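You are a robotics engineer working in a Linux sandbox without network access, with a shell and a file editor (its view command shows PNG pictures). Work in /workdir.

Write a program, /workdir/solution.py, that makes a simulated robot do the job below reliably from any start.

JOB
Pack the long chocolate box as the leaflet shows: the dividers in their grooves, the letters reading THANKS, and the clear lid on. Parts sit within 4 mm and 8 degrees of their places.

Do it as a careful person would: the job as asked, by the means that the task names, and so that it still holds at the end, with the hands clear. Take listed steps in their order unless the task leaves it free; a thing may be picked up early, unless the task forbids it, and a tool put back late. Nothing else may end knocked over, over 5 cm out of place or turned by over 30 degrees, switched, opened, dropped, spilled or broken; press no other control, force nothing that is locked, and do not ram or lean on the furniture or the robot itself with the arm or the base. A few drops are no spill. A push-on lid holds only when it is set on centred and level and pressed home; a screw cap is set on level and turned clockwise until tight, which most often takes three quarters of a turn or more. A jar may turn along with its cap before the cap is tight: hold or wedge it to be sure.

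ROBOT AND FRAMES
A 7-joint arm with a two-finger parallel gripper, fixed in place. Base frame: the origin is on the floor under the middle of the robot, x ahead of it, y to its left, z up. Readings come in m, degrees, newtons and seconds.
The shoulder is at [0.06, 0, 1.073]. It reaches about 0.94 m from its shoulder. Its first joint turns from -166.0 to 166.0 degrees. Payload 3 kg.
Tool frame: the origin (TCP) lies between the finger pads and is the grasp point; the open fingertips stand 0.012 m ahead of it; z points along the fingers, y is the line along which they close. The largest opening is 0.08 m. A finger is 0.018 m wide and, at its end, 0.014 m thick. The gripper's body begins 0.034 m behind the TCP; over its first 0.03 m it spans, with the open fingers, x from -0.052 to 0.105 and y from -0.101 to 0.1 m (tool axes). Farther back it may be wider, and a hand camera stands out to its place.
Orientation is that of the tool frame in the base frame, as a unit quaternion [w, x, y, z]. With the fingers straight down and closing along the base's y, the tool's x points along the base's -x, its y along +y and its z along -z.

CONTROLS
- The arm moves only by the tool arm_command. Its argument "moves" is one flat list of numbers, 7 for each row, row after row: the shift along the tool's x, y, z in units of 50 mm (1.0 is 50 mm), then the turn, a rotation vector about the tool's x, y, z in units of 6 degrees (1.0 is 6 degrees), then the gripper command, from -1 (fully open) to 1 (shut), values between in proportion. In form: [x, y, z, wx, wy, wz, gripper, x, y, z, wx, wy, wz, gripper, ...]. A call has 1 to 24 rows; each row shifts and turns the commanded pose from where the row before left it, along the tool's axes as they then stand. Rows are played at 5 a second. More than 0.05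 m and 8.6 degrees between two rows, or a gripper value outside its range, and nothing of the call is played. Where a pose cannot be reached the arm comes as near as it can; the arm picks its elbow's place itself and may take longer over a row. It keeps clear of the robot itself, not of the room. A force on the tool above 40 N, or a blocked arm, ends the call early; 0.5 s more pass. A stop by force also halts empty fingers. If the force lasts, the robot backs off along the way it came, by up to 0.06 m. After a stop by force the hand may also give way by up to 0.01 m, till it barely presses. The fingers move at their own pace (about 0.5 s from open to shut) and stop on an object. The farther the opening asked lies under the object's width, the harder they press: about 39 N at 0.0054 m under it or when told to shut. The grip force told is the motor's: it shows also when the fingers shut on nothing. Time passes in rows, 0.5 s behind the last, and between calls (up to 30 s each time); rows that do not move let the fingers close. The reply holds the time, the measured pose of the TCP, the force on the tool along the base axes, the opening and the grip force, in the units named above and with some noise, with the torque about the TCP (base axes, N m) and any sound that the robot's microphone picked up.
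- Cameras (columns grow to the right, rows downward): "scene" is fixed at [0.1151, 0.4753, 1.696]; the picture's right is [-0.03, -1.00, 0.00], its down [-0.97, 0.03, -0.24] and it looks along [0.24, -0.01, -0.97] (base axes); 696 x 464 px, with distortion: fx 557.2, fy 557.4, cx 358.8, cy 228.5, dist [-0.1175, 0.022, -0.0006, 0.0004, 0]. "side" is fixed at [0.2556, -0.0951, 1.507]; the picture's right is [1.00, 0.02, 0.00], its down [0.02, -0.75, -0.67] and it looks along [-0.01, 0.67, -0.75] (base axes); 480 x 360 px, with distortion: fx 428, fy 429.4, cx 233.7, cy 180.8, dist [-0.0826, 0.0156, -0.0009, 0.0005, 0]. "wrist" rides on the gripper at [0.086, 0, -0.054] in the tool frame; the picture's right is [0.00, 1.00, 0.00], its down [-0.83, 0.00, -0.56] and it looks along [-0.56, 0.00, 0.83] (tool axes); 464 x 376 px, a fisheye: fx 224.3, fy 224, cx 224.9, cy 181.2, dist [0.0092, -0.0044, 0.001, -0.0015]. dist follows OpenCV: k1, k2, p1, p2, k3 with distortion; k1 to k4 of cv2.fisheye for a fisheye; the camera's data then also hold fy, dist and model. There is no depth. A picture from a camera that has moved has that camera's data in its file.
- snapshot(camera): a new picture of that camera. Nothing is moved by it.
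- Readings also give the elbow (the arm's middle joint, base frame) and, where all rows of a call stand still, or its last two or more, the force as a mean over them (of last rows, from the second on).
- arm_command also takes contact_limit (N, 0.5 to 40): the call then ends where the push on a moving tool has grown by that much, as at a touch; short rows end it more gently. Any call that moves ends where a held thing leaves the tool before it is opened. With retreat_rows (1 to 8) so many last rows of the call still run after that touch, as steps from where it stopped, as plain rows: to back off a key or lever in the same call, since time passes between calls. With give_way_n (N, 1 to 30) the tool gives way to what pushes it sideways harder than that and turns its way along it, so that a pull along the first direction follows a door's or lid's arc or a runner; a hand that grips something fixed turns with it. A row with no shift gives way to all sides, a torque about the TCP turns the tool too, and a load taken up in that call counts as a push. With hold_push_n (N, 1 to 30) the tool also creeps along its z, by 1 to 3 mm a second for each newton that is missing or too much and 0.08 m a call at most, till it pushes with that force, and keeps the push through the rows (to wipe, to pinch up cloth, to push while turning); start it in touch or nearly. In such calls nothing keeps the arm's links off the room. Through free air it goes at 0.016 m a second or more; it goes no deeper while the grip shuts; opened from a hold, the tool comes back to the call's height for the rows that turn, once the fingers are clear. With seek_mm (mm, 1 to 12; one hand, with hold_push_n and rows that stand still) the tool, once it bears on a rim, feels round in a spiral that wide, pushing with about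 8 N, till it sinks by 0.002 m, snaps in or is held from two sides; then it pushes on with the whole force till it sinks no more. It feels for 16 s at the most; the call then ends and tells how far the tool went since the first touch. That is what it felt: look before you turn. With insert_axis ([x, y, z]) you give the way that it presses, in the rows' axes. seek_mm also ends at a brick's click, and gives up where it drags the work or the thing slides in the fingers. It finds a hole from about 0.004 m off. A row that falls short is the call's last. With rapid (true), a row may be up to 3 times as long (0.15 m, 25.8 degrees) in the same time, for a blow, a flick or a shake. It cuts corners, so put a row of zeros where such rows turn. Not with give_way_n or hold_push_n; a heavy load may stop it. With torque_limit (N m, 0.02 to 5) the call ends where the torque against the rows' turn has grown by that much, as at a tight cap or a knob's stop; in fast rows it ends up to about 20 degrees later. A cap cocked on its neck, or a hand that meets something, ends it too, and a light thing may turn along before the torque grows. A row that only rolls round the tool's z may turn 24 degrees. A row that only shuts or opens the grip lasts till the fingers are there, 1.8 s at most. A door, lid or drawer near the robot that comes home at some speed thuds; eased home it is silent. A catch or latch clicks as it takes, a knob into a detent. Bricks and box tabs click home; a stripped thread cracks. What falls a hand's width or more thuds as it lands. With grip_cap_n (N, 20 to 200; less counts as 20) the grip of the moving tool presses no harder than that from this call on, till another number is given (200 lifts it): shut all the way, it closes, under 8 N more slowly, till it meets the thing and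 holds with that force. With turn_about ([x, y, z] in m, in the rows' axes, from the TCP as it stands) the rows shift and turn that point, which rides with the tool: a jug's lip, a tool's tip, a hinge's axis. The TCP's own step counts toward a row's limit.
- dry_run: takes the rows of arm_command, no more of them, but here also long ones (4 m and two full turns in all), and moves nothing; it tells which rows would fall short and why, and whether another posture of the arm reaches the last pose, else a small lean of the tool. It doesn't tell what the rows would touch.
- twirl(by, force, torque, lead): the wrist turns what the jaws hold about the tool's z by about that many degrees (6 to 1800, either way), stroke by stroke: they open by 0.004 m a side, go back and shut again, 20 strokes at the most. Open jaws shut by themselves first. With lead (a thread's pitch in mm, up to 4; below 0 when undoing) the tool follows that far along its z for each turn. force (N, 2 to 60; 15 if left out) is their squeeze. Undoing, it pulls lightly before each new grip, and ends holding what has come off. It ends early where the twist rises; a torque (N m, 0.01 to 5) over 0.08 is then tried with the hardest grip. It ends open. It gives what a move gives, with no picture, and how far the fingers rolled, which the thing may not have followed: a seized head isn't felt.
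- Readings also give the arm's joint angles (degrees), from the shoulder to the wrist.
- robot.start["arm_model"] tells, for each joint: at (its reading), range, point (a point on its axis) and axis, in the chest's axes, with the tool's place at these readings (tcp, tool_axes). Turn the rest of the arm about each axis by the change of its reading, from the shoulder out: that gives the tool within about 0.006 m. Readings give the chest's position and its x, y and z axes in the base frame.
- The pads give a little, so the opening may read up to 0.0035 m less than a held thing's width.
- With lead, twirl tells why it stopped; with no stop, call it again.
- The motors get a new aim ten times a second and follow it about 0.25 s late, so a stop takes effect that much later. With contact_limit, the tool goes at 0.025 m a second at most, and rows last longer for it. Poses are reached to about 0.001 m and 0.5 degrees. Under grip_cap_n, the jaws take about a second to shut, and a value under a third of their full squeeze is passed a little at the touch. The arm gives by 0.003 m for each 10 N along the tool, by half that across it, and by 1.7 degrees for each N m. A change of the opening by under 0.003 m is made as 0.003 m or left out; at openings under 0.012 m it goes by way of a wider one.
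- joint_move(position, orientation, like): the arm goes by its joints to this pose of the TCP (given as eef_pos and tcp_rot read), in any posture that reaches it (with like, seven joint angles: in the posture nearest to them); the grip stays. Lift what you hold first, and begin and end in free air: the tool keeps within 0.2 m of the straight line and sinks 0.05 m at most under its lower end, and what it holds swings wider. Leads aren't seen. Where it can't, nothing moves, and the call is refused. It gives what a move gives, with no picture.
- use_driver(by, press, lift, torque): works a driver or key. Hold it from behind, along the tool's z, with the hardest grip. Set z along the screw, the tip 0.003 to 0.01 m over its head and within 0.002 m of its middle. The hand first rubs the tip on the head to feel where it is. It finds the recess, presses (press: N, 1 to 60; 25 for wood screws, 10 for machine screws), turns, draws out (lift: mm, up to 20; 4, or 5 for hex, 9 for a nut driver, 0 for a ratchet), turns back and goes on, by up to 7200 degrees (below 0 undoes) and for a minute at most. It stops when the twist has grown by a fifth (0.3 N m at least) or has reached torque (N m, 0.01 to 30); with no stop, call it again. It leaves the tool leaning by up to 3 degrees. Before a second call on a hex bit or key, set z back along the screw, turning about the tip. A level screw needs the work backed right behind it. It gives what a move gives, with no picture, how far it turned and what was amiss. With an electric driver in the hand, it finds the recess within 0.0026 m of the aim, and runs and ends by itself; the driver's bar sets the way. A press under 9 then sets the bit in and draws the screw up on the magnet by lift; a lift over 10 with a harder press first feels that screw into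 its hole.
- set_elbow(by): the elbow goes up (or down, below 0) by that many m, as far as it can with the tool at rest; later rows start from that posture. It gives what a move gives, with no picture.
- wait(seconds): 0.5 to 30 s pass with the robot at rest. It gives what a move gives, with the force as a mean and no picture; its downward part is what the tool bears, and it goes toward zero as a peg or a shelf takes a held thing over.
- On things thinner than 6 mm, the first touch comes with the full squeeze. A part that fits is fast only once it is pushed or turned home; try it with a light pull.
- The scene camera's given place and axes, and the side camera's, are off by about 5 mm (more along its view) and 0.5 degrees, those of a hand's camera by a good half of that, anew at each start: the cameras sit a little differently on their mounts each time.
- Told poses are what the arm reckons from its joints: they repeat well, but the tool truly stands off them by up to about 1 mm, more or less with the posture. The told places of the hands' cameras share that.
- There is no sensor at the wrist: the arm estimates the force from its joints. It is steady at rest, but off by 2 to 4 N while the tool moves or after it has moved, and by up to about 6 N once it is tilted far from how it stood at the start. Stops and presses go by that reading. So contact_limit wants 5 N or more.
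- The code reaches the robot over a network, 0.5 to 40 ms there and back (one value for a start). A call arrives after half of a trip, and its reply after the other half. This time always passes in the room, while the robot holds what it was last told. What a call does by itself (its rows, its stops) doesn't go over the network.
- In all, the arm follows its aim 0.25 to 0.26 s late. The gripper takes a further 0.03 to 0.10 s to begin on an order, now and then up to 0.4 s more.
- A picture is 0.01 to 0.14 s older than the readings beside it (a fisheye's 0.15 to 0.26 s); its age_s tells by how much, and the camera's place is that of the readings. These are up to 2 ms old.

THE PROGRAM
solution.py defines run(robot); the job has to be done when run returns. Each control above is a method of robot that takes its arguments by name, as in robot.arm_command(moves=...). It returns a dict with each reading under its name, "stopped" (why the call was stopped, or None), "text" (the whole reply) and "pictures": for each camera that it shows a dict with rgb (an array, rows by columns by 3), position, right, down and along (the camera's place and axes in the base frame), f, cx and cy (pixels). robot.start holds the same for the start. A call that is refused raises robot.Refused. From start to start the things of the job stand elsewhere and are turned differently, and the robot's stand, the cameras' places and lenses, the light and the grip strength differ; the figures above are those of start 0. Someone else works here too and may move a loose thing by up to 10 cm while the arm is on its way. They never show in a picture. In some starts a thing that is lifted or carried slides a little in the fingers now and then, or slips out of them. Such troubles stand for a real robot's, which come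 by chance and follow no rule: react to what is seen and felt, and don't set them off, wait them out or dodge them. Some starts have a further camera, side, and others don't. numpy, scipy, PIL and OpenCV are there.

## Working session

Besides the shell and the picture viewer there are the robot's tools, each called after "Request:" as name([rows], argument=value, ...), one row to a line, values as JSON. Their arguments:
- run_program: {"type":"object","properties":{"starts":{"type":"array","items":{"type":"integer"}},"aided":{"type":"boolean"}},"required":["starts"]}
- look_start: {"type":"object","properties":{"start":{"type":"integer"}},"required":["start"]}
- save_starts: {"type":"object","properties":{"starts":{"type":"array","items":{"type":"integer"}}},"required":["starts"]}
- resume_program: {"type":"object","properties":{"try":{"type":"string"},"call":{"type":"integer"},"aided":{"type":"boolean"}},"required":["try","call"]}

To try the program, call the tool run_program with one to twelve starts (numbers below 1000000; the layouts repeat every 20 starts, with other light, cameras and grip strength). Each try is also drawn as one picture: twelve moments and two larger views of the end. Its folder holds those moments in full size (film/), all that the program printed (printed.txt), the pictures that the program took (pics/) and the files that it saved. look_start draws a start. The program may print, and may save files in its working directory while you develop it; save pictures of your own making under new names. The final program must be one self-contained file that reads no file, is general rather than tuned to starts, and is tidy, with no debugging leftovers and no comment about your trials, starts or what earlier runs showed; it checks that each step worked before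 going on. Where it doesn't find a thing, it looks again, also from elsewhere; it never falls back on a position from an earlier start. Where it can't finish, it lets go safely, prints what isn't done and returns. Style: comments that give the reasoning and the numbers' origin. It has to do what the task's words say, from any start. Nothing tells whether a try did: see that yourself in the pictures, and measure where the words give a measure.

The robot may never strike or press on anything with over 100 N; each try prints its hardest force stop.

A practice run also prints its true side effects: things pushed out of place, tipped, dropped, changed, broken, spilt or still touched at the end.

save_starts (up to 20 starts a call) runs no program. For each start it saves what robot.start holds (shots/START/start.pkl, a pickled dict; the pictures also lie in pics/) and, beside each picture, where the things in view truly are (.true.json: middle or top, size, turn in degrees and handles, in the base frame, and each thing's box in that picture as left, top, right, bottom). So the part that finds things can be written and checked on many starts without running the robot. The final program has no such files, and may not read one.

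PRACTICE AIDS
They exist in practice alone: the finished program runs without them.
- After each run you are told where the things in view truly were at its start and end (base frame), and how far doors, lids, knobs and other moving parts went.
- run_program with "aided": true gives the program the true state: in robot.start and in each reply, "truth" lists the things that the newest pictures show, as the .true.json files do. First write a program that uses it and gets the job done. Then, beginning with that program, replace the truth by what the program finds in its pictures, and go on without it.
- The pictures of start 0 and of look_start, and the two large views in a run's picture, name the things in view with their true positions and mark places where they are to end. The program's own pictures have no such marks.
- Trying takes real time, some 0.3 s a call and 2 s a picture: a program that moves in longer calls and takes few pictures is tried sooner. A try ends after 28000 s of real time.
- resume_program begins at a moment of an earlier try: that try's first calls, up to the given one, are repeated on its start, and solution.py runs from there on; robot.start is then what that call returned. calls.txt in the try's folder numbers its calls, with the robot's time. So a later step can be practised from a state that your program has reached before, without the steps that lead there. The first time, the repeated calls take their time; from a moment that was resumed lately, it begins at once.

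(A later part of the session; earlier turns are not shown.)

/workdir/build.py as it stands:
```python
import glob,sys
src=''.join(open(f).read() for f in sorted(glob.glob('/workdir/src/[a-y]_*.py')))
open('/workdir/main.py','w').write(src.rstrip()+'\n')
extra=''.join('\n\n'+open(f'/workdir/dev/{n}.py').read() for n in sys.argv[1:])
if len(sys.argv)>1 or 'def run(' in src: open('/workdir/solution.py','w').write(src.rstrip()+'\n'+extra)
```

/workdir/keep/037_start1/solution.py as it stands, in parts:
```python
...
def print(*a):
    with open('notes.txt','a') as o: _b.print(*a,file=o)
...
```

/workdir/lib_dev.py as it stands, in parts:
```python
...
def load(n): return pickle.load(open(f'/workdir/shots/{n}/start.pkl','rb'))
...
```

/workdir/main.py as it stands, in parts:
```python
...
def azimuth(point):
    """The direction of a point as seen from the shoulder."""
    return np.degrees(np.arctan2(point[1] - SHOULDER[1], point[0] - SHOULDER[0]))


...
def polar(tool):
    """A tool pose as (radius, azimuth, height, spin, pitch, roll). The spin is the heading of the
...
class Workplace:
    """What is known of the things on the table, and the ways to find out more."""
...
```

Request:
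run_program(starts=[260,261,262,264,266,267,268,269,270,271,272,273])

```text
start 260: the program ran to its end; ended at 517 s after 416 calls; force stops 0; side effects: none; picture: runs/053_start260/film.png
truly, at the start (base frame, m): long chocolate box middle [0.325, 0.52, 0.729], turned -64.0 degrees; card divider middle [0.198, 0.667, 0.743], turned -55.0 degrees; card divider middle [0.227, 0.687, 0.743], turned -55.0 degrees; card divider middle [0.257, 0.708, 0.743], turned -55.0 degrees; card divider middle [0.286, 0.728, 0.743], turned -55.0 degrees; card divider middle [0.316, 0.749, 0.743], turned -55.0 degrees; pink letter chocolate middle [0.316, 0.373, 0.732], turned 110.0 degrees; yellow letter chocolate middle [0.376, 0.279, 0.732], turned 66.0 degrees; green letter chocolate middle [0.336, 0.316, 0.732], turned 141.0 degrees; blue letter chocolate middle [0.167, 0.514, 0.732], turned 32.0 degrees; orange letter chocolate middle [0.463, 0.321, 0.74], turned 57.0 degrees; purple letter chocolate middle [0.57, 0.499, 0.732], turned -90.0 degrees; clear chocolate box lid middle [0.432, 0.598, 0.736], turned -39.0 degrees; setting board middle [0.502, 0.368, 0.724], turned -45.0 degrees
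truly, at the end (base frame, m): long chocolate box middle [0.325, 0.518, 0.729], turned -62.0 degrees; card divider middle [0.291, 0.581, 0.737], turned 28.0 degrees; card divider middle [0.308, 0.55, 0.737], turned -152.0 degrees; card divider middle [0.325, 0.518, 0.737], turned -152.0 degrees; card divider middle [0.342, 0.487, 0.737], turned -152.0 degrees; card divider middle [0.358, 0.455, 0.737], turned -152.0 degrees; pink letter chocolate middle [0.283, 0.596, 0.736], turned -62.0 degrees; yellow letter chocolate middle [0.301, 0.565, 0.736], turned 118.0 degrees; green letter chocolate middle [0.317, 0.534, 0.736], turned -61.0 degrees; blue letter chocolate middle [0.333, 0.502, 0.736], turned -62.0 degrees; orange letter chocolate middle [0.35, 0.471, 0.736], turned -62.0 degrees; purple letter chocolate middle [0.367, 0.441, 0.736], turned -62.0 degrees; clear chocolate box lid middle [0.324, 0.519, 0.74], turned -62.0 degrees; divider rack middle [0.255, 0.706, 0.729], turned -56.0 degrees; setting board middle [0.502, 0.368, 0.724], turned -45.0 degrees; chocolate leaflet middle [0.528, 0.737, 0.853], turned -46.0 degrees
truly, parts that move: top small-parts cabinet drawer slides from 0 (shut) to 315 (open) mm: 0 at the start, 0 to 0 on the way, 0 at the end
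The box is packed.

start 261: the program ran to its end; ended at 475 s after 387 calls; force stops 0; side effects: none; picture: runs/053_start261/film.png
truly, at the start (base frame, m): long chocolate box middle [0.374, 0.546, 0.729], turned -46.0 degrees; card divider middle [0.146, 0.606, 0.743], turned -25.0 degrees; card divider middle [0.161, 0.639, 0.743], turned -25.0 degrees; card divider middle [0.177, 0.671, 0.743], turned -25.0 degrees; card divider middle [0.192, 0.704, 0.743], turned -25.0 degrees; card divider middle [0.207, 0.736, 0.743], turned -25.0 degrees; pink letter chocolate middle [0.549, 0.302, 0.737], turned 141.0 degrees; yellow letter chocolate middle [0.44, 0.615, 0.732], turned -50.0 degrees; green letter chocolate middle [0.331, 0.331, 0.732], turned -80.0 degrees; blue letter chocolate middle [0.26, 0.374, 0.732], turned 18.0 degrees; orange letter chocolate middle [0.482, 0.429, 0.74], turned 62.0 degrees; purple letter chocolate middle [0.531, 0.534, 0.732], turned -119.0 degrees; clear chocolate box lid middle [0.272, 0.478, 0.736], turned 134.0 degrees; setting board middle [0.501, 0.367, 0.724], turned -48.0 degrees; chocolate leaflet middle [0.541, 0.719, 0.853], turned -46.0 degrees
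truly, at the end (base frame, m): long chocolate box middle [0.38, 0.548, 0.729], turned -45.0 degrees; card divider middle [0.33, 0.598, 0.737], turned -135.0 degrees; card divider middle [0.355, 0.573, 0.737], turned -135.0 degrees; card divider middle [0.38, 0.549, 0.737], turned -135.0 degrees; card divider middle [0.405, 0.523, 0.737], turned -135.0 degrees; card divider middle [0.431, 0.498, 0.737], turned -135.0 degrees; pink letter chocolate middle [0.317, 0.611, 0.736], turned -44.0 degrees; yellow letter chocolate middle [0.343, 0.584, 0.736], turned -44.0 degrees; green letter chocolate middle [0.367, 0.56, 0.736], turned -44.0 degrees; blue letter chocolate middle [0.393, 0.535, 0.736], turned -45.0 degrees; orange letter chocolate middle [0.418, 0.511, 0.736], turned -45.0 degrees; purple letter chocolate middle [0.444, 0.485, 0.736], turned -45.0 degrees; clear chocolate box lid middle [0.379, 0.548, 0.74], turned 135.0 degrees; setting board middle [0.501, 0.367, 0.724], turned -48.0 degrees; divider rack middle [0.176, 0.67, 0.729], turned -25.0 degrees; chocolate leaflet middle [0.541, 0.719, 0.853], turned -46.0 degrees
truly, parts that move: top small-parts cabinet drawer slides from 0 (shut) to 315 (open) mm: 0 at the start, 0 to 0 on the way, 0 at the end
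Trouble: the part slipped out of the fingers.
Trouble: the K is not to be seen.
The box is packed.

start 262: the program ran to its end; ended at 25 s after 182 calls; force stops 0; side effects: none; picture: runs/053_start262/film.png
truly, at the start (base frame, m): long chocolate box middle [0.061, 0.703, 0.729], turned 57.0 degrees; card divider middle [0.105, 0.545, 0.743], turned -32.0 degrees; card divider middle [0.124, 0.576, 0.743], turned -32.0 degrees; card divider middle [0.143, 0.606, 0.743], turned -32.0 degrees; card divider middle [0.163, 0.637, 0.743], turned -32.0 degrees; card divider middle [0.182, 0.667, 0.743], turned -32.0 degrees; pink letter chocolate middle [0.231, 0.572, 0.732], turned 83.0 degrees; yellow letter chocolate middle [0.449, 0.281, 0.738], turned 99.0 degrees; green letter chocolate middle [0.312, 0.501, 0.732], turned 12.0 degrees; blue letter chocolate middle [0.268, 0.378, 0.732], turned -72.0 degrees; orange letter chocolate middle [0.231, 0.429, 0.732], turned 36.0 degrees; purple letter chocolate middle [0.547, 0.508, 0.732], turned -171.0 degrees; clear chocolate box lid middle [0.363, 0.622, 0.736], turned -42.0 degrees
truly, at the end (base frame, m): long chocolate box middle [0.061, 0.703, 0.729], turned 57.0 degrees; card divider middle [0.105, 0.545, 0.743], turned -32.0 degrees; card divider middle [0.124, 0.576, 0.743], turned -32.0 degrees; card divider middle [0.143, 0.606, 0.743], turned -32.0 degrees; card divider middle [0.163, 0.637, 0.743], turned -32.0 degrees; card divider middle [0.182, 0.667, 0.743], turned -32.0 degrees; pink letter chocolate middle [0.231, 0.572, 0.732], turned 83.0 degrees; yellow letter chocolate middle [0.449, 0.281, 0.738], turned 99.0 degrees; green letter chocolate middle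 [0.312, 0.501, 0.732], turned 12.0 degrees; blue letter chocolate middle [0.268, 0.378, 0.732], turned -72.0 degrees; orange letter chocolate middle [0.231, 0.429, 0.732], turned 36.0 degrees; purple letter chocolate middle [0.547, 0.508, 0.732], turned -171.0 degrees; clear chocolate box lid middle [0.363, 0.622, 0.736], turned -42.0 degrees
Trouble: there is no free way.
Trouble: there is no free way.
Trouble: there is no free way.
Trouble: there is no free way.
Trouble: there is no free way.
Trouble: there is no free way.
Trouble: there is no free way.
Trouble: there is no free way.
Trouble: there is no free way.
Trouble: there is no free way.
Not done: anything, since the parts were not found.

start 264: the program ran to its end; ended at 440 s after 378 calls; force stops 0; side effects: none; picture: runs/053_start264/film.png
truly, at the start (base frame, m): long chocolate box middle [0.419, 0.15, 0.729], turned -42.0 degrees; card divider middle [0.391, 0.324, 0.743], turned -92.0 degrees; card divider middle [0.427, 0.323, 0.743], turned -92.0 degrees; card divider middle [0.463, 0.322, 0.743], turned -92.0 degrees; card divider middle [0.499, 0.32, 0.743], turned -92.0 degrees; card divider middle [0.535, 0.319, 0.743], turned -92.0 degrees; pink letter chocolate middle [0.522, -0.034, 0.732], turned -86.0 degrees; yellow letter chocolate middle [0.396, -0.227, 0.737], turned 162.0 degrees; green letter chocolate middle [0.33, -0.177, 0.732], turned -90.0 degrees; blue letter chocolate middle [0.595, -0.068, 0.732], turned 64.0 degrees; orange letter chocolate middle [0.409, 0.013, 0.732], turned 148.0 degrees; purple letter chocolate middle [0.446, -0.111, 0.74], turned -152.0 degrees; clear chocolate box lid middle [0.589, 0.09, 0.736], turned -90.0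 degrees; divider rack middle [0.463, 0.322, 0.729], turned -92.0 degrees
truly, at the end (base frame, m): long chocolate box middle [0.422, 0.153, 0.729], turned -41.0 degrees; card divider middle [0.368, 0.199, 0.737], turned -131.0 degrees; card divider middle [0.395, 0.176, 0.737], turned -131.0 degrees; card divider middle [0.449, 0.129, 0.737], turned -131.0 degrees; card divider middle [0.476, 0.106, 0.737], turned -131.0 degrees; pink letter chocolate middle [0.355, 0.212, 0.736], turned -41.0 degrees; yellow letter chocolate middle [0.381, 0.187, 0.736], turned -40.0 degrees; green letter chocolate middle [0.408, 0.164, 0.736], turned -40.0 degrees; blue letter chocolate middle [0.436, 0.141, 0.736], turned 139.0 degrees; orange letter chocolate middle [0.461, 0.118, 0.736], turned -41.0 degrees; purple letter chocolate middle [0.489, 0.094, 0.736], turned -41.0 degrees; clear chocolate box lid middle [0.421, 0.153, 0.74], turned -41.0 degrees; divider rack middle [0.465, 0.321, 0.729], turned -92.0 degrees; chocolate leaflet middle [0.745, 0.056, 0.853], turned -92.0 degrees; setting board middle [0.465, -0.145, 0.724], turned -90.0 degrees
truly, parts that move: top small-parts cabinet drawer slides from 0 (shut) to 315 (open) mm: 0 at the start, 0 to 0 on the way, 0 at the end
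The box is packed.

start 266: the program ran to its end; ended at 439 s after 377 calls; force stops 0; side effects: none; picture: runs/053_start266/film.png
truly, at the start (base frame, m): long chocolate box middle [0.535, 0.12, 0.729], turned -90.0 degrees; card divider middle [0.437, 0.369, 0.743], turned -82.0 degrees; card divider middle [0.473, 0.375, 0.743], turned -82.0 degrees; card divider middle [0.509, 0.38, 0.743], turned -82.0 degrees; card divider middle [0.544, 0.385, 0.743], turned -82.0 degrees; card divider middle [0.58, 0.391, 0.743], turned -82.0 degrees; pink letter chocolate middle [0.368, -0.005, 0.732], turned -161.0 degrees; yellow letter chocolate middle [0.4, 0.124, 0.732], turned 81.0 degrees; green letter chocolate middle [0.664, -0.18, 0.736], turned -97.0 degrees; blue letter chocolate middle [0.389, 0.252, 0.732], turned -28.0 degrees; orange letter chocolate middle [0.508, -0.177, 0.735], turned 179.0 degrees; purple letter chocolate middle [0.456, 0.064, 0.732], turned -81.0 degrees; clear chocolate box lid middle [0.633, 0.149, 0.736], turned -76.0 degrees; divider rack middle [0.509, 0.38, 0.729], turned -82.0 degrees
truly, at the end (base frame, m): long chocolate box middle [0.532, 0.119, 0.729], turned -90.0 degrees; card divider middle [0.532, 0.19, 0.737], turned -180.0 degrees; card divider middle [0.532, 0.154, 0.737], turned -180.0 degrees; card divider middle [0.532, 0.119, 0.737], turned -180.0 degrees; card divider middle [0.532, 0.083, 0.737], turned -180.0 degrees; card divider middle [0.532, 0.047, 0.737], turned -180.0 degrees; pink letter chocolate middle [0.533, 0.207, 0.736], turned -90.0 degrees; yellow letter chocolate middle [0.534, 0.172, 0.736], turned 91.0 degrees; green letter chocolate middle [0.533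, 0.137, 0.736], turned -90.0 degrees; blue letter chocolate middle [0.532, 0.102, 0.736], turned -89.0 degrees; orange letter chocolate middle [0.533, 0.065, 0.736], turned -90.0 degrees; purple letter chocolate middle [0.533, 0.03, 0.736], turned -89.0 degrees; clear chocolate box lid middle [0.533, 0.119, 0.74], turned -90.0 degrees; setting board middle [0.576, -0.088, 0.724], turned -97.0 degrees; divider rack middle [0.507, 0.38, 0.729], turned -81.0 degrees; chocolate leaflet middle [0.799, 0.12, 0.853], turned -90.0 degrees
truly, parts that move: top small-parts cabinet drawer slides from 0 (shut) to 315 (open) mm: 0 at the start, 0 to 0 on the way, 0 at the end
The box is packed.

start 267: the program ran to its end; ended at 509 s after 410 calls; force stops 0; side effects: none; picture: runs/053_start267/film.png
truly, at the start (base frame, m): long chocolate box middle [0.355, 0.545, 0.729], turned -58.0 degrees; card divider middle [0.183, 0.682, 0.743], turned -58.0 degrees; card divider middle [0.213, 0.701, 0.743], turned -58.0 degrees; card divider middle [0.243, 0.72, 0.743], turned -58.0 degrees; card divider middle [0.274, 0.739, 0.743], turned -58.0 degrees; card divider middle [0.304, 0.759, 0.743], turned -58.0 degrees; pink letter chocolate middle [0.225, 0.43, 0.732], turned -144.0 degrees; yellow letter chocolate middle [0.535, 0.49, 0.732], turned 102.0 degrees; green letter chocolate middle [0.339, 0.428, 0.732], turned -175.0 degrees; blue letter chocolate middle [0.528, 0.334, 0.74], turned -166.0 degrees; orange letter chocolate middle [0.219, 0.518, 0.732], turned 149.0 degrees; purple letter chocolate middle [0.301, 0.385, 0.732], turned 110.0 degrees; clear chocolate box lid middle [0.434, 0.622, 0.736], turned -45.0 degrees;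 divider rack middle [0.243, 0.72, 0.729], turned -58.0 degrees; setting board middle [0.469, 0.322, 0.724], turned -40.0 degrees
truly, at the end (base frame, m): long chocolate box middle [0.36, 0.542, 0.729], turned -58.0 degrees; card divider middle [0.322, 0.603, 0.737], turned -148.0 degrees; card divider middle [0.341, 0.573, 0.737], turned -148.0 degrees; card divider middle [0.378, 0.512, 0.737], turned -148.0 degrees; card divider middle [0.397, 0.482, 0.737], turned -148.0 degrees; pink letter chocolate middle [0.313, 0.618, 0.736], turned -58.0 degrees; yellow letter chocolate middle [0.331, 0.588, 0.736], turned 122.0 degrees; green letter chocolate middle [0.351, 0.557, 0.736], turned -57.0 degrees; blue letter chocolate middle [0.369, 0.527, 0.736], turned -58.0 degrees; orange letter chocolate middle [0.388, 0.497, 0.736], turned -58.0 degrees; purple letter chocolate middle [0.407, 0.467, 0.736], turned 122.0 degrees; clear chocolate box lid middle [0.359, 0.543, 0.74], turned -58.0 degrees; divider rack middle [0.242, 0.719, 0.729], turned -58.0 degrees; setting board middle [0.469, 0.322, 0.724], turned -40.0 degrees; chocolate leaflet middle [0.548, 0.721, 0.853], turned -45.0 degrees
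truly, parts that move: top small-parts cabinet drawer slides from 0 (shut) to 315 (open) mm: 0 at the start, 0 to 0 on the way, 0 at the end
The box is packed.

start 268: the program ran to its end; ended at 492 s after 426 calls; force stops 0; side effects: none; picture: runs/053_start268/film.png
truly, at the start (base frame, m): long chocolate box middle [0.735, 0.12, 0.729], turned -90.0 degrees; card divider middle [0.686, 0.36, 0.743], turned -100.0 degrees; card divider middle [0.722, 0.354, 0.743], turned -100.0 degrees; card divider middle [0.757, 0.347, 0.743], turned -100.0 degrees; card divider middle [0.793, 0.341, 0.743], turned -100.0 degrees; card divider middle [0.828, 0.335, 0.743], turned -100.0 degrees; pink letter chocolate middle [0.594, 0.125, 0.732], turned -167.0 degrees; yellow letter chocolate middle [0.658, 0.018, 0.732], turned -141.0 degrees; green letter chocolate middle [0.656, 0.158, 0.732], turned 71.0 degrees; blue letter chocolate middle [0.63, -0.107, 0.736], turned 114.0 degrees; orange letter chocolate middle [0.55, -0.025, 0.732], turned 123.0 degrees; purple letter chocolate middle [0.627, 0.216, 0.732], turned 113.0 degrees; clear chocolate box lid middle [0.812, 0.152, 0.736], turned -88.0 degrees; setting board middle [0.749, -0.097, 0.724], turned -87.0 degrees
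truly, at the end (base frame, m): long chocolate box middle [0.735, 0.118, 0.729], turned -91.0 degrees; card divider middle [0.736, 0.189, 0.737], turned 179.0 degrees; card divider middle [0.736, 0.154, 0.737], turned 179.0 degrees; card divider middle [0.735, 0.118, 0.737], turned 180.0 degrees; card divider middle [0.735, 0.082, 0.737], turned 180.0 degrees; card divider middle [0.734, 0.047, 0.737], turned 179.0 degrees; pink letter chocolate middle [0.736, 0.207, 0.736], turned -90.0 degrees; yellow letter chocolate middle [0.735, 0.171, 0.736], turned -90.0 degrees; green letter chocolate middle [0.735, 0.135, 0.736], turned -90.0 degrees; blue letter chocolate middle [0.735, 0.1, 0.736], turned 89.0 degrees; orange letter chocolate middle [0.734, 0.064, 0.736], turned -90.0 degrees; purple letter chocolate middle [0.734, 0.028, 0.736], turned 90.0 degrees; clear chocolate box lid middle [0.735, 0.118, 0.74], turned -91.0 degrees; setting board middle [0.749, -0.097, 0.724], turned -87.0 degrees; divider rack middle [0.754, 0.35, 0.729], turned -99.0 degrees; chocolate leaflet middle [0.986, 0.181, 0.853], turned -91.0 degrees
Trouble: the part slipped out of the fingers.
The box is packed.

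start 269: the program ran to its end; ended at 531 s after 434 calls; force stops 0; side effects: none; picture: runs/053_start269/film.png
truly, at the start (base frame, m): long chocolate box middle [0.255, 0.561, 0.729], turned -51.0 degrees; card divider middle [0.021, 0.622, 0.743], turned -61.0 degrees; card divider middle [0.052, 0.639, 0.743], turned -61.0 degrees; card divider middle [0.084, 0.656, 0.743], turned -61.0 degrees; card divider middle [0.116, 0.674, 0.743], turned -61.0 degrees; card divider middle [0.147, 0.691, 0.743], turned -61.0 degrees; pink letter chocolate middle [0.631, 0.561, 0.732], turned 57.0 degrees; yellow letter chocolate middle [0.151, 0.459, 0.732], turned -134.0 degrees; green letter chocolate middle [0.484, 0.472, 0.74], turned 132.0 degrees; blue letter chocolate middle [0.277, 0.319, 0.732], turned 69.0 degrees; orange letter chocolate middle [0.231, 0.389, 0.732], turned 27.0 degrees; purple letter chocolate middle [0.441, 0.443, 0.74], turned 95.0 degrees; clear chocolate box lid middle [0.315, 0.629, 0.736], turned -40.0 degrees; setting board middle [0.452, 0.377, 0.724], turned -52.0 degrees; chocolate leaflet middle [0.406, 0.766, 0.853], turned -49.0 degrees; divider rack middle [0.084, 0.656, 0.729], turned -61.0 degrees
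truly, at the end (base frame, m): long chocolate box middle [0.256, 0.563, 0.729], turned -50.0 degrees; card divider middle [0.21, 0.617, 0.737], turned -140.0 degrees; card divider middle [0.233, 0.59, 0.737], turned -140.0 degrees; card divider middle [0.279, 0.535, 0.737], turned -140.0 degrees; card divider middle [0.301, 0.508, 0.737], turned -140.0 degrees; pink letter chocolate middle [0.199, 0.631, 0.736], turned -50.0 degrees; yellow letter chocolate middle [0.222, 0.603, 0.736], turned -50.0 degrees; green letter chocolate middle [0.245, 0.575, 0.736], turned -49.0 degrees; blue letter chocolate middle [0.268, 0.549, 0.736], turned 130.0 degrees; orange letter chocolate middle [0.29, 0.522, 0.736], turned -50.0 degrees; purple letter chocolate middle [0.314, 0.494, 0.736], turned 130.0 degrees; clear chocolate box lid middle [0.256, 0.562, 0.74], turned -50.0 degrees; divider rack middle [0.082, 0.655, 0.729], turned -61.0 degrees; chocolate leaflet middle [0.406, 0.766, 0.853], turned -49.0 degrees; setting board middle [0.452, 0.377, 0.724], turned -52.0 degrees
truly, parts that move: top small-parts cabinet drawer slides from 0 (shut) to 315 (open) mm: 0 at the start, 0 to 0 on the way, 0 at the end
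Trouble: the fingers did not get the K.
Trouble: the K is not to be seen.
The box is packed.

start 270: the program ran to its end; ended at 488 s after 417 calls; force stops 0; side effects: none; picture: runs/053_start270/film.png
truly, at the start (base frame, m): long chocolate box middle [0.343, 0.461, 0.729], turned 138.0 degrees; card divider middle [0.195, 0.625, 0.743], turned -51.0 degrees; card divider middle [0.223, 0.647, 0.743], turned -51.0 degrees; card divider middle [0.251, 0.67, 0.743], turned -51.0 degrees; card divider middle [0.279, 0.693, 0.743], turned -51.0 degrees; card divider middle [0.306, 0.715, 0.743], turned -51.0 degrees; pink letter chocolate middle [0.616, 0.371, 0.74], turned 111.0 degrees; yellow letter chocolate middle [0.359, 0.315, 0.732], turned -71.0 degrees; green letter chocolate middle [0.541, 0.43, 0.74], turned 53.0 degrees; blue letter chocolate middle [0.45, 0.24, 0.732], turned -27.0 degrees; orange letter chocolate middle [0.513, 0.36, 0.74], turned 16.0 degrees; purple letter chocolate middle [0.294, 0.361, 0.732], turned -76.0 degrees; clear chocolate box lid middle [0.432, 0.567, 0.736], turned -37.0 degrees; setting board middle [0.546, 0.349, 0.724], turned -42.0 degrees; chocolate leaflet middle [0.592, 0.671, 0.853], turned -46.0 degrees; divider rack middle [0.251, 0.67, 0.729], turned -51.0 degrees
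truly, at the end (base frame, m): long chocolate box middle [0.345, 0.462, 0.729], turned 138.0 degrees; card divider middle [0.291, 0.51, 0.737], turned -132.0 degrees; card divider middle [0.318, 0.486, 0.737], turned -132.0 degrees; card divider middle [0.345, 0.462, 0.737], turned -132.0 degrees; card divider middle [0.371, 0.438, 0.737], turned -132.0 degrees; card divider middle [0.398, 0.415, 0.737], turned -132.0 degrees; pink letter chocolate middle [0.278, 0.522, 0.736], turned -42.0 degrees; yellow letter chocolate middle [0.305, 0.498, 0.736], turned -42.0 degrees; green letter chocolate middle [0.332, 0.473, 0.736], turned -41.0 degrees; blue letter chocolate middle [0.357, 0.451, 0.736], turned -41.0 degrees; orange letter chocolate middle [0.384, 0.427, 0.736], turned -42.0 degrees; purple letter chocolate middle [0.411, 0.403, 0.736], turned -42.0 degrees; clear chocolate box lid middle [0.344, 0.462, 0.74], turned -42.0 degrees; setting board middle [0.546, 0.349, 0.724], turned -42.0 degrees; divider rack middle [0.249, 0.669, 0.729], turned -51.0 degrees; chocolate leaflet middle [0.592, 0.671, 0.853], turned -46.0 degrees
Trouble: the part slipped out of the fingers.
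The box is packed.

start 271: the program ran to its end; ended at 459 s after 378 calls; force stops 0; side effects: none; picture: runs/053_start271/film.png
truly, at the start (base frame, m): long chocolate box middle [0.29, 0.528, 0.729], turned -44.0 degrees; card divider middle [0.059, 0.622, 0.743], turned -43.0 degrees; card divider middle [0.084, 0.649, 0.743], turned -43.0 degrees; card divider middle [0.108, 0.675, 0.743], turned -43.0 degrees; card divider middle [0.133, 0.701, 0.743], turned -43.0 degrees; card divider middle [0.157, 0.728, 0.743], turned -43.0 degrees; pink letter chocolate middle [0.5, 0.456, 0.74], turned -106.0 degrees; yellow letter chocolate middle [0.331, 0.333, 0.736], turned 139.0 degrees; green letter chocolate middle [0.276, 0.37, 0.732], turned -172.0 degrees; blue letter chocolate middle [0.13, 0.488, 0.732], turned 33.0 degrees; orange letter chocolate middle [0.519, 0.385, 0.74], turned 117.0 degrees; purple letter chocolate middle [0.182, 0.413, 0.732], turned 10.0 degrees; clear chocolate box lid middle [0.325, 0.624, 0.736], turned -42.0 degrees; setting board middle [0.449, 0.373, 0.724], turned -51.0 degrees; divider rack middle [0.108, 0.675, 0.729], turned -43.0 degrees
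truly, at the end (base frame, m): long chocolate box middle [0.292, 0.527, 0.729], turned -44.0 degrees; card divider middle [0.241, 0.576, 0.737], turned -134.0 degrees; card divider middle [0.267, 0.552, 0.737], turned -134.0 degrees; card divider middle [0.292, 0.527, 0.737], turned -134.0 degrees; card divider middle [0.318, 0.503, 0.737], turned -134.0 degrees; card divider middle [0.344, 0.478, 0.737], turned -134.0 degrees; pink letter chocolate middle [0.229, 0.589, 0.736], turned -43.0 degrees; yellow letter chocolate middle [0.253, 0.564, 0.736], turned 137.0 degrees; green letter chocolate middle [0.279, 0.54, 0.736], turned -43.0 degrees; blue letter chocolate middle [0.305, 0.515, 0.736], turned -43.0 degrees; orange letter chocolate middle [0.33, 0.491, 0.736], turned -44.0 degrees; purple letter chocolate middle [0.356, 0.466, 0.736], turned -44.0 degrees; clear chocolate box lid middle [0.292, 0.527, 0.74], turned -44.0 degrees; setting board middle [0.449, 0.373, 0.724], turned -51.0 degrees; divider rack middle [0.108, 0.675, 0.729], turned -43.0 degrees; chocolate leaflet middle [0.401, 0.782, 0.853], turned -44.0 degrees
truly, parts that move: top small-parts cabinet drawer slides from 0 (shut) to 315 (open) mm: 0 at the start, 0 to 0 on the way, 0 at the end
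The box is packed.

start 272: the program ran to its end; ended at 504 s after 407 calls; force stops 0; side effects: none; picture: runs/053_start272/film.png
truly, at the start (base frame, m): long chocolate box middle [0.073, 0.728, 0.729], turned 55.0 degrees; card divider middle [0.17, 0.562, 0.743], turned -50.0 degrees; card divider middle [0.198, 0.585, 0.743], turned -50.0 degrees; card divider middle [0.225, 0.608, 0.743], turned -50.0 degrees; card divider middle [0.253, 0.631, 0.743], turned -50.0 degrees; card divider middle [0.28, 0.654, 0.743], turned -50.0 degrees; pink letter chocolate middle [0.385, 0.306, 0.737], turned 157.0 degrees; yellow letter chocolate middle [0.4, 0.242, 0.732], turned -116.0 degrees; green letter chocolate middle [0.649, 0.468, 0.732], turned -34.0 degrees; blue letter chocolate middle [0.406, 0.398, 0.732], turned -84.0 degrees; orange letter chocolate middle [0.31, 0.55, 0.732], turned -122.0 degrees; purple letter chocolate middle [0.361, 0.438, 0.732], turned -47.0 degrees; clear chocolate box lid middle [0.442, 0.612, 0.736], turned -45.0 degrees; setting board middle [0.497, 0.355, 0.724], turned -47.0 degrees
truly, at the end (base frame, m): long chocolate box middle [0.075, 0.729, 0.729], turned 53.0 degrees; card divider middle [0.118, 0.786, 0.737], turned -37.0 degrees; card divider middle [0.096, 0.758, 0.737], turned -37.0 degrees; card divider middle [0.075, 0.729, 0.737], turned -37.0 degrees; card divider middle [0.053, 0.701, 0.737], turned -37.0 degrees; card divider middle [0.032, 0.672, 0.737], turned -37.0 degrees; pink letter chocolate middle [0.129, 0.8, 0.736], turned -127.0 degrees; yellow letter chocolate middle [0.107, 0.772, 0.736], turned -127.0 degrees; green letter chocolate middle [0.086, 0.744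, 0.736], turned -127.0 degrees; blue letter chocolate middle [0.065, 0.714, 0.736], turned -126.0 degrees; orange letter chocolate middle [0.043, 0.687, 0.736], turned -127.0 degrees; purple letter chocolate middle [0.022, 0.659, 0.736], turned 53.0 degrees; clear chocolate box lid middle [0.075, 0.729, 0.74], turned 53.0 degrees; divider rack middle [0.224, 0.608, 0.729], turned -50.0 degrees; peach wrapping sheet middle [-0.28, 0.562, 0.62], its own corners [[-0.456, 0.562, 0.62], [-0.279, 0.385, 0.62], [-0.103, 0.562, 0.62], [-0.28, 0.739, 0.62]], 100% lying open
truly, parts that move: top small-parts cabinet drawer slides from 0 (shut) to 315 (open) mm: 0 at the start, 0 to 0 on the way, 0 at the end
The box is packed.

start 273: the program ran to its end; ended at 466 s after 385 calls; force stops 0; side effects: none; picture: runs/053_start273/film.png
truly, at the start (base frame, m): long chocolate box middle [0.288, 0.37, 0.729], turned -121.0 degrees; card divider middle [0.106, 0.584, 0.743], turned -8.0 degrees; card divider middle [0.111, 0.62, 0.743], turned -8.0 degrees; card divider middle [0.116, 0.656, 0.743], turned -8.0 degrees; card divider middle [0.122, 0.691, 0.743], turned -8.0 degrees; card divider middle [0.127, 0.727, 0.743], turned -8.0 degrees; pink letter chocolate middle [0.206, 0.437, 0.732], turned 16.0 degrees; yellow letter chocolate middle [0.483, 0.401, 0.74], turned -105.0 degrees; green letter chocolate middle [0.299, 0.201, 0.732], turned 27.0 degrees; blue letter chocolate middle [0.627, 0.438, 0.732], turned -83.0 degrees; orange letter chocolate middle [0.365, 0.183, 0.732], turned 58.0 degrees; purple letter chocolate middle [0.212, 0.51, 0.732], turned 18.0 degrees; clear chocolate box lid middle [0.348, 0.552, 0.736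], turned -49.0 degrees; setting board middle [0.451, 0.3, 0.724], turned -46.0 degrees; chocolate leaflet middle [0.462, 0.655, 0.853], turned -46.0 degrees; divider rack middle [0.116, 0.656, 0.729], turned -8.0 degrees
truly, at the end (base frame, m): long chocolate box middle [0.286, 0.37, 0.729], turned -121.0 degrees; card divider middle [0.323, 0.431, 0.737], turned -31.0 degrees; card divider middle [0.305, 0.4, 0.737], turned -31.0 degrees; card divider middle [0.286, 0.37, 0.737], turned -31.0 degrees; card divider middle [0.268, 0.339, 0.737], turned -31.0 degrees; card divider middle [0.249, 0.309, 0.737], turned -31.0 degrees; pink letter chocolate middle [0.331, 0.445, 0.736], turned -121.0 degrees; yellow letter chocolate middle [0.314, 0.415, 0.736], turned -121.0 degrees; green letter chocolate middle [0.295, 0.385, 0.736], turned -121.0 degrees; blue letter chocolate middle [0.276, 0.354, 0.736], turned -120.0 degrees; orange letter chocolate middle [0.259, 0.325, 0.736], turned -121.0 degrees; purple letter chocolate middle [0.24, 0.294, 0.736], turned 58.0 degrees; clear chocolate box lid middle [0.286, 0.37, 0.74], turned -121.0 degrees; setting board middle [0.451, 0.3, 0.724], turned -46.0 degrees; divider rack middle [0.115, 0.655, 0.729], turned -8.0 degrees; chocolate leaflet middle [0.462, 0.655, 0.853], turned -46.0 degrees
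Trouble: the part slipped out of the fingers.
The box is packed.
```

```bash
cd /workdir && python build.py
```

```text
(no output)
```

```bash
cd /workdir && head -14 runs/053_start262/trace.txt | cut -c1-420
```

```text
1 pic0 arm_command survey/move rows=2 t=0.9 p=[-0.1577, 0.3721, 1.0519] f=[0.2, -0.2, -0.1] w=0.08 J5=[37.4, 68.3]   
      miss [-0.2  0.1  0.   0.   0.   0.1]
2 pic0 arm_command survey/move rows=2 t=1.9 p=[-0.1577, 0.3721, 1.0519] f=[0.1, -0.3, -0.2] w=0.08 J5=[37.4, 68.3]   
      miss [0. 0. 0. 0. 0. 0.]
3 pic0 dry_run survey/look_from/go/way_to/accepts rows=7 t=None p=None f=None w=None J5=[0, 0]  would fall short: row 3, 5, 6, 7 (row 3: the arm would meet the robot's body; short by 0.026 m and 7.0 degrees; another posture of the arm reaches the last pose) 
4 pic0 dry_run survey/look_from/go/way_to/accepts rows=9 t=None p=None f=None w=None J5=[0, 0]  would fall short: row 1, 4, 5, 6, 7, 8, 9 (row 1: the arm would meet the robot's body; short by 0.009 m and 0.0 degrees; another posture of the arm reaches the last pose) 
5 pic0 dry_run survey/look_from/go/way_to/accepts rows=7 t=None p=None f=None w=None J5=[0, 0]  would fall short: row 3, 5, 6, 7 (row 3: the arm would meet the robot's body; short by 0.026 m and 7.0 degrees; another posture of the arm reaches the last pose) 
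6 pic0 dry_run survey/look_from/go/way_to/accepts rows=10 t=None p=None f=None w=None J5=[0, 0]  would fall short: row 1, 2, 3, 4, 5, 6, 7, 8, 9, 10 (row 1: the arm would meet the robot's body; short by 0.004 m and 0.0 degrees; another posture of the arm reaches the last pose) 
7 pic0 dry_run survey/look_from/go/way_to/accepts rows=9 t=None p=None f=None w=None J5=[0, 0]  would fall short: row 1, 4, 5, 6, 7, 8, 9 (row 1: the arm would meet the robot's body; short by 0.009 m and 0.0 degrees; another posture of the arm reaches the last pose) 
8 pic0 dry_run survey/look_from/go/way_to/accepts rows=11 t=None p=None f=None w=None J5=[0, 0]  would fall short: row 1, 2, 3, 4, 5, 6, 7, 8, 9, 10, 11 (row 1: the arm would meet the robot's body; short by 0.004 m and 0.0 degrees; another posture of the arm reaches the last pose) 
9 pic0 dry_run survey/look_from/go/way_to/accepts rows=10 t=None p=None f=None w=None J5=[0, 0]  would fall short: row 1, 2, 3, 4, 5, 6, 7, 8, 9, 10 (row 1: the arm would meet the robot's body; short by 0.004 m and 0.0 degrees; another posture of the arm reaches the last pose) 
10 pic0 dry_run survey/look_from/go/way_to/accepts rows=8 t=None p=None f=None w=None J5=[0, 0]  would fall short: row 3, 5, 6, 7, 8 (row 3: the arm would meet the robot's body; short by 0.028 m and 8.0 degrees; another posture of the arm reaches the last pose) 
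11 pic0 dry_run survey/look_from/go/way_to/accepts rows=7 t=None p=None f=None w=None J5=[0, 0]  would fall short: row 3, 6, 7 (row 3: the arm would meet the robot's body; short by 0.024 m and 7.0 degrees; another posture of the arm reaches the last pose) 
12 pic0 dry_run survey/look_from/go/way_to/accepts rows=8 t=None p=None f=None w=None J5=[0, 0]  would fall short: row 1, 4, 5, 6, 7, 8 (row 1: the arm would meet the robot's body; short by 0.009 m and 0.0 degrees; another posture of the arm reaches the last pose) 
```

Request:
save_starts(starts=[262])

```text
shots/262: start.pkl, pics/000_scene.true.json, pics/000_wrist.true.json, pics/000_side.true.json
```

View /workdir/runs/053_start262/film.png

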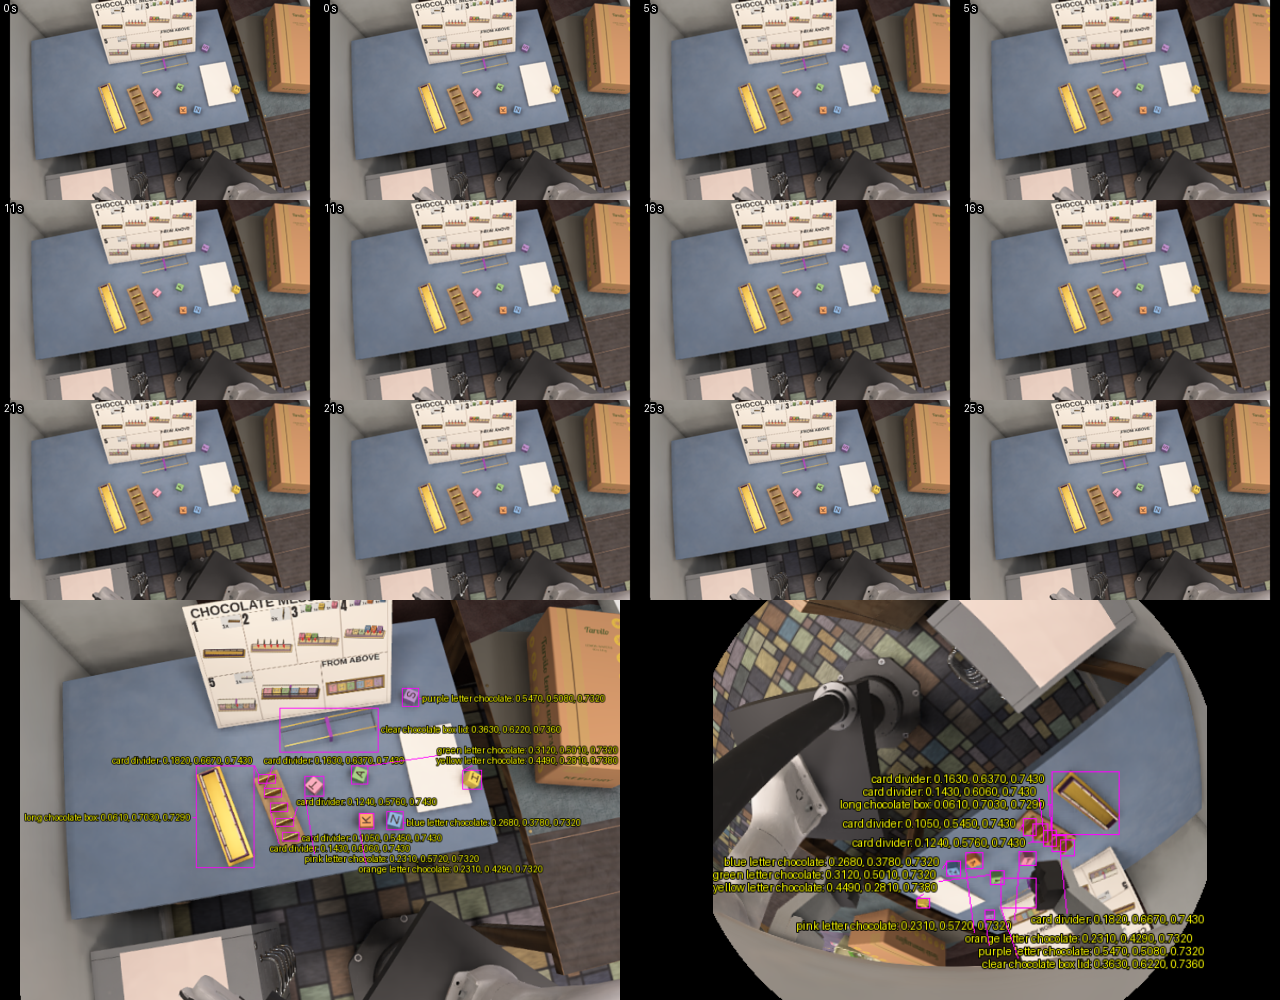

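```bash
cd /workdir && cat > tst.py <<'E'
import pickle,glob,numpy as np
from main import *
np.set_printoptions(suppress=True,linewidth=200)
for f in sorted(glob.glob('shots/*/start.pkl'),key=lambda f:(int(f.split('/')[1])%20,int(f.split('/')[1]))):
    s=pickle.load(open(f,'rb'))
    class R: start=s
    w=Workplace(R)
    print(f.split('/')[1],np.round(s['joint angles']).astype(int),polar(w.arm.tool)[:4].round().astype(int),round(azimuth(w.centre)))
E
python tst.py; diff main.py solution.py | head -3
```

```text
0 [ 65 -24  28 146  14  57  84] [412  95 321  85] 58
20 [ 68 -18  19 145   7  52  82] [429  87 299  93] 72
40 [ 65 -23   1 151   1  53  66] [394  66 302 114] 66
1 [ 72  -8   0 144   0  44  73] [452  73 253 107] 61
21 [ 21 -14   0 145   0  49  21] [437  21 282 159] 60
41 [ 74  -5   1 126   0  60  75] [514  75 345 105] 60
2 [ 36  -9   2 147   0  42  37] [436  37 240 143] 71
22 [ 73 -26   1 147   0  59  73] [393  74 339 106] 77
42 [  14   43  109  147  -48   60 -202] [414 123 254  57] 73
262 [ 53 -40  60 139  37  68  91] [431 120 332  60] 73
3 [ 13 -17   0 146   0  51  13] [426  13 297 167] 25
23 [ 66  -4   0 125   0  59  66] [520  66 340 114] 16
43 [ 50  -2   0 127   0  55  51] [520  51 314 129] 11
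4 [ 55 -17   1 153   0  44  56] [401  57 256 123] 12
24 [-21 -41 -10 157  -8  64 -26] [326 -32 345 212] 14
44 [  3 -16 -15 144  -5  52  -8] [435 -12 303 192] 15
5 [-66  -6  -2 138   0  48 -69] [479 -69 272 249] -39
25 [  9 -15   0 151   0  44   9] [412   9 254 171] -38
45 [  8 -13   0 148   0  45   8] [426   8 259 172] -38
6 [ 69 -13   1 145   0  48  69] [439  69 278 111] 22
26 [  6 -13 -19 150  -6  43  -8] [420 -13 246 193] 21
46 [ 64 -10   0 136   0  54  64] [471  64 313 116] 14
7 [ 65 -12   1 135   0  56  65] [471  65 327 115] 60
27 [ 64 -22  39 149  18  50  90] [413 103 276  77] 61
47 [ 89   8  -1 125   0  46  88] [550  88 239  92] 58
8 [ 47  -7   0 138   0  49  47] [475  47 278 133] 11
28 [  6 -20 -32 144 -13  54 -17] [431 -27 305 207] 8
48 [  8 -11 -20 149  -6  41  -7] [426 -12 236 192] 12
9 [ 71 -20   1 152   1  48  72] [400  72 276 108] 67
29 [ 28 -17   1 144   0  53  29] [432  30 306 150] 66
49 [ 28 -14   0 146   0  48  28] [432  29 276 151] 70
10 [ 56 -16  36 138  11  56  84] [459  93 319  87] 50
30 [ 69  -8   0 142   0  45  70] [458  69 259 110] 55
50 [ 63 -26  41 153  22  50  86] [392 102 267  78] 48
11 [ 73 -10   1 146   0  44  74] [439  74 253 106] 78
31 [ 59 -18  45 149  18  45  90] [420 104 248  77] 67
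51 [ 52 -14   0 136   0  58  52] [459  52 342 127] 80
12 [ 66 -19  20 140   7  58  81] [439  87 338  93] 72
32 [ 62  -6   2 130   0  56  63] [501  64 326 116] 70
52 [ 54  -1   0 127   0  54  55] [523  55 304 125] 67
13 [ 34 -10   0 148   0  42  34] [434  34 241 146] 65
33 [ 46   4   1 132   0  44  47] [517  47 239 133] 59
53 [ 45  -6   1 130   0  57  46] [502  46 327 134] 57
14 [ 85  -2   1 130   0  51  86] [513  86 288  94] 65
34 [ 72  -7  13 137   2  50  84] [478  86 287  94] 64
54 [ 32 -16  68 129  17  58  91] [504 103 320  76] 66
15 [ 23 -14   0 147   0  47  23] [429  23 273 157] 67
35 [ 78 -25  28 144  13  59  96] [415 107 332  73] 68
55 [ 39 -22  59 140  24  54  81] [454  99 291  81] 68
16 [ 14 -20 -46 145 -18  50 -18] [434 -32 279 212] -33
36 [-73   2   0 125   0  53 -73] [536 -73 293 253] -35
56 [-51  -5  -2 137   0  48 -53] [483 -53 273 233] -30
17 [ 55 -20  46 148  19  48  86] [423 101 264  80] 57
37 [ 60 -25  41 156  23  45  82] [381  99 242  81] 53
57 [ 17 -11   1 149   0  42  18] [428  19 240 161] 52
18 [ 42 -10   0 145   0  45  42] [442  42 259 138] 67
38 [ 70  -8   0 139   0  50  70] [469  70 284 110] 64
58 [ 76 -30   0 149   0  60  76] [379  76 342 104] 69
19 [ 69 -22   1 147   1  56  70] [407  70 321 109] 15
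39 [  1  -2   1 137   0  45   2] [490   2 254 178] 18
59 [ 28 -17   1 144   0  53  29] [432  30 305 150] 15
```

Request:
save_starts(starts=[302,322,342,362,382,402,422,442,462,482,312,332,352,372,392,315,335,355,375,395])

```text
shots/302: start.pkl, pics/000_scene.true.json, pics/000_wrist.true.json, pics/000_side.true.json
shots/322: start.pkl, pics/000_scene.true.json, pics/000_wrist.true.json, pics/000_side.true.json
shots/342: start.pkl, pics/000_scene.true.json, pics/000_wrist.true.json, pics/000_side.true.json
shots/362: start.pkl, pics/000_scene.true.json, pics/000_wrist.true.json, pics/000_side.true.json
shots/382: start.pkl, pics/000_scene.true.json, pics/000_wrist.true.json, pics/000_side.true.json
shots/402: start.pkl, pics/000_scene.true.json, pics/000_wrist.true.json, pics/000_side.true.json
shots/422: start.pkl, pics/000_scene.true.json, pics/000_wrist.true.json, pics/000_side.true.json
shots/442: start.pkl, pics/000_scene.true.json, pics/000_wrist.true.json, pics/000_side.true.json
shots/462: start.pkl, pics/000_scene.true.json, pics/000_wrist.true.json, pics/000_side.true.json
shots/482: start.pkl, pics/000_scene.true.json, pics/000_wrist.true.json, pics/000_side.true.json
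shots/312: start.pkl, pics/000_scene.true.json, pics/000_wrist.true.json, pics/000_side.true.json
shots/332: start.pkl, pics/000_scene.true.json, pics/000_wrist.true.json, pics/000_side.true.json
shots/352: start.pkl, pics/000_scene.true.json, pics/000_wrist.true.json, pics/000_side.true.json
shots/372: start.pkl, pics/000_scene.true.json, pics/000_wrist.true.json, pics/000_side.true.json
shots/392: start.pkl, pics/000_scene.true.json, pics/000_wrist.true.json, pics/000_side.true.json
shots/315: start.pkl, pics/000_scene.true.json, pics/000_wrist.true.json, pics/000_side.true.json
shots/335: start.pkl, pics/000_scene.true.json, pics/000_wrist.true.json, pics/000_side.true.json
shots/355: start.pkl, pics/000_scene.true.json, pics/000_wrist.true.json, pics/000_side.true.json
shots/375: start.pkl, pics/000_scene.true.json, pics/000_wrist.true.json, pics/000_side.true.json
shots/395: start.pkl, pics/000_scene.true.json, pics/000_wrist.true.json, pics/000_side.true.json
```

Request:
save_starts(starts=[311,331,351,371,314,334,354,374,309,329,349,369,305,325,345,365,316,336,356,376])

```text
shots/311: start.pkl, pics/000_scene.true.json, pics/000_wrist.true.json, pics/000_side.true.json
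shots/331: start.pkl, pics/000_scene.true.json, pics/000_wrist.true.json, pics/000_side.true.json
shots/351: start.pkl, pics/000_scene.true.json, pics/000_wrist.true.json, pics/000_side.true.json
shots/371: start.pkl, pics/000_scene.true.json, pics/000_wrist.true.json, pics/000_side.true.json
shots/314: start.pkl, pics/000_scene.true.json, pics/000_wrist.true.json, pics/000_side.true.json
shots/334: start.pkl, pics/000_scene.true.json, pics/000_wrist.true.json, pics/000_side.true.json
shots/354: start.pkl, pics/000_scene.true.json, pics/000_wrist.true.json, pics/000_side.true.json
shots/374: start.pkl, pics/000_scene.true.json, pics/000_wrist.true.json, pics/000_side.true.json
shots/309: start.pkl, pics/000_scene.true.json, pics/000_wrist.true.json, pics/000_side.true.json
shots/329: start.pkl, pics/000_scene.true.json, pics/000_wrist.true.json, pics/000_side.true.json
shots/349: start.pkl, pics/000_scene.true.json, pics/000_wrist.true.json, pics/000_side.true.json
shots/369: start.pkl, pics/000_scene.true.json, pics/000_wrist.true.json, pics/000_side.true.json
shots/305: start.pkl, pics/000_scene.true.json, pics/000_wrist.true.json, pics/000_side.true.json
shots/325: start.pkl, pics/000_scene.true.json, pics/000_wrist.true.json, pics/000_side.true.json
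shots/345: start.pkl, pics/000_scene.true.json, pics/000_wrist.true.json, pics/000_side.true.json
shots/365: start.pkl, pics/000_scene.true.json, pics/000_wrist.true.json, pics/000_side.true.json
shots/316: start.pkl, pics/000_scene.true.json, pics/000_wrist.true.json, pics/000_side.true.json
shots/336: start.pkl, pics/000_scene.true.json, pics/000_wrist.true.json, pics/000_side.true.json
shots/356: start.pkl, pics/000_scene.true.json, pics/000_wrist.true.json, pics/000_side.true.json
shots/376: start.pkl, pics/000_scene.true.json, pics/000_wrist.true.json, pics/000_side.true.json
```

```bash
cd /workdir && python tst.py | awk '$1>=300' | sed 's/  */ /g' | paste - - ; python -c "
import pickle; s=pickle.load(open('shots/42/start.pkl','rb')); m=s['arm_model']; print(m.keys() if isinstance(m,dict) else type(m)); print([j['range'] for j in m['joints']])"; head -20 tfk.py
```

```text
302 [ 51 -40 64 139 39 67 90] [438 121 318 59] 78	322 [ 48 -16 0 140 0 56 48] [443 48 325 132] 78
342 [ 68 -21 1 156 1 45 68] [382 69 257 111] 71	362 [ 70 -11 18 150 5 41 84] [425 87 238 93] 78
382 [ 71 -21 1 155 1 46 72] [385 72 263 108] 76	402 [ 45 -8 0 130 0 58 45] [494 45 338 135] 74
422 [ 83 -6 32 128 4 58 112] [508 115 332 65] 78	442 [ 89 5 0 122 0 53 89] [553 89 286 91] 75
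462 [ 71 -28 30 145 15 60 90] [406 103 339 78] 73	482 [ 75 -19 2 150 0 49 75] [408 76 284 104] 79
305 [-65 0 -1 127 0 52 -65] [527 -65 291 245] -39	325 [-57 1 0 136 0 44 -57] [499 -57 241 237] -36
345 [-67 -27 -1 148 -1 59 -68] [389 -69 336 249] -35	365 [ 2 -32 1 156 1 56 2] [353 3 312 177] -39
309 [ 87 3 0 122 0 55 86] [551 87 306 93] 63	329 [ 59 -4 2 130 0 54 61] [505 61 309 119] 67
349 [ 60 -10 33 147 8 42 86] [440 92 237 88] 62	369 [ 74 -19 0 150 0 49 74] [407 74 284 106] 68
311 [ 21 -25 0 158 0 47 21] [365 21 264 159] 73	331 [ 72 -22 32 153 16 47 91] [395 103 259 77] 70
351 [ 51 -7 47 140 7 44 93] [472 98 249 82] 73	371 [ 84 -4 29 131 2 52 111] [506 113 295 67] 80
312 [ 55 -1 0 128 0 53 55] [523 55 297 125] 67	332 [ 44 -14 1 144 0 50 45] [441 45 290 135] 69
352 [ 33 -11 0 147 0 44 33] [434 33 255 147] 65	372 [ 77 -1 1 129 0 52 78] [517 78 294 102] 75
392 [112 -13 3 148 1 45 114] [426 114 260 66] 68	314 [ 38 -18 2 140 1 58 39] [438 40 338 140] 61
334 [ 36 -11 0 147 0 44 36] [436 36 256 144] 67	354 [ 72 -21 17 156 8 45 82] [384 88 257 92] 62
374 [ 70 -17 18 147 7 50 83] [423 88 285 92] 65	315 [ 22 -18 0 143 0 55 22] [429 22 318 158] 62
335 [ 86 3 0 128 0 49 86] [532 86 269 94] 64	355 [ 58 -3 0 124 0 59 58] [525 58 339 122] 67
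375 [ 47 2 1 131 0 46 48] [517 48 253 132] 59	395 [ 61 -29 39 151 22 54 83] [390 100 292 80] 58
316 [ 20 -25 -52 141 -23 57 -16] [441 -34 307 214] -28	336 [ 10 -11 -19 149 -6 42 -4] [426 -8 238 189] -37
356 [ 0 -10 -1 147 0 43 -1] [438 -1 247 181] -40	376 [ 34 -24 -70 139 -28 53 -17] [466 -38 276 218] -39
dict_keys(['at', 'range', 'point', 'axis', 'slides', 'tcp', 'tool_axes'])
from rp import *
A=load(4)['arm_model']
def fk(q):
    T=np.eye(4)
    for p,a,d in zip(A['point'],A['axis'],np.subtract(q,A['at'])):
        p=np.array(p)*1e3; T=T@shift(*p)@turn(*np.array(a)/np.linalg.norm(a)*d)@shift(*-p)
    return shift(z=353)@T@pose(np.array(A['tcp'])*1e3,np.array(A['tool_axes']).T)
if __name__=='__main__':
    a=np.array([66.1, 32.7, -37.8, 125.9, -142.7, -32.9, 104.4]); b=np.array([36.2, -24.5, 0.8, 147.1, 0.3, 57.5, -0.2])
    for s in np.linspace(0,1,11):
        T=fk(a+(b-a)*s); pts=np.vstack([apply(T,HAND),apply(T,finger_points(80))])
        print(polar(T).round(),pts[:,2].min().round(),np.linalg.norm(pts[:,:2]-SHOULDER[:2],axis=1).max().round())Traceback (most recent call last):
  File "<string>", line 2, in <module>
    import pickle; s=pickle.load(open('shots/42/start.pkl','rb')); m=s['arm_model']; print(m.keys() if isinstance(m,dict) else type(m)); print([j['range'] for j in m['joints']])
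                                                                                                                                                                    ~^^^^^^^^^^
KeyError: 'joints'
```

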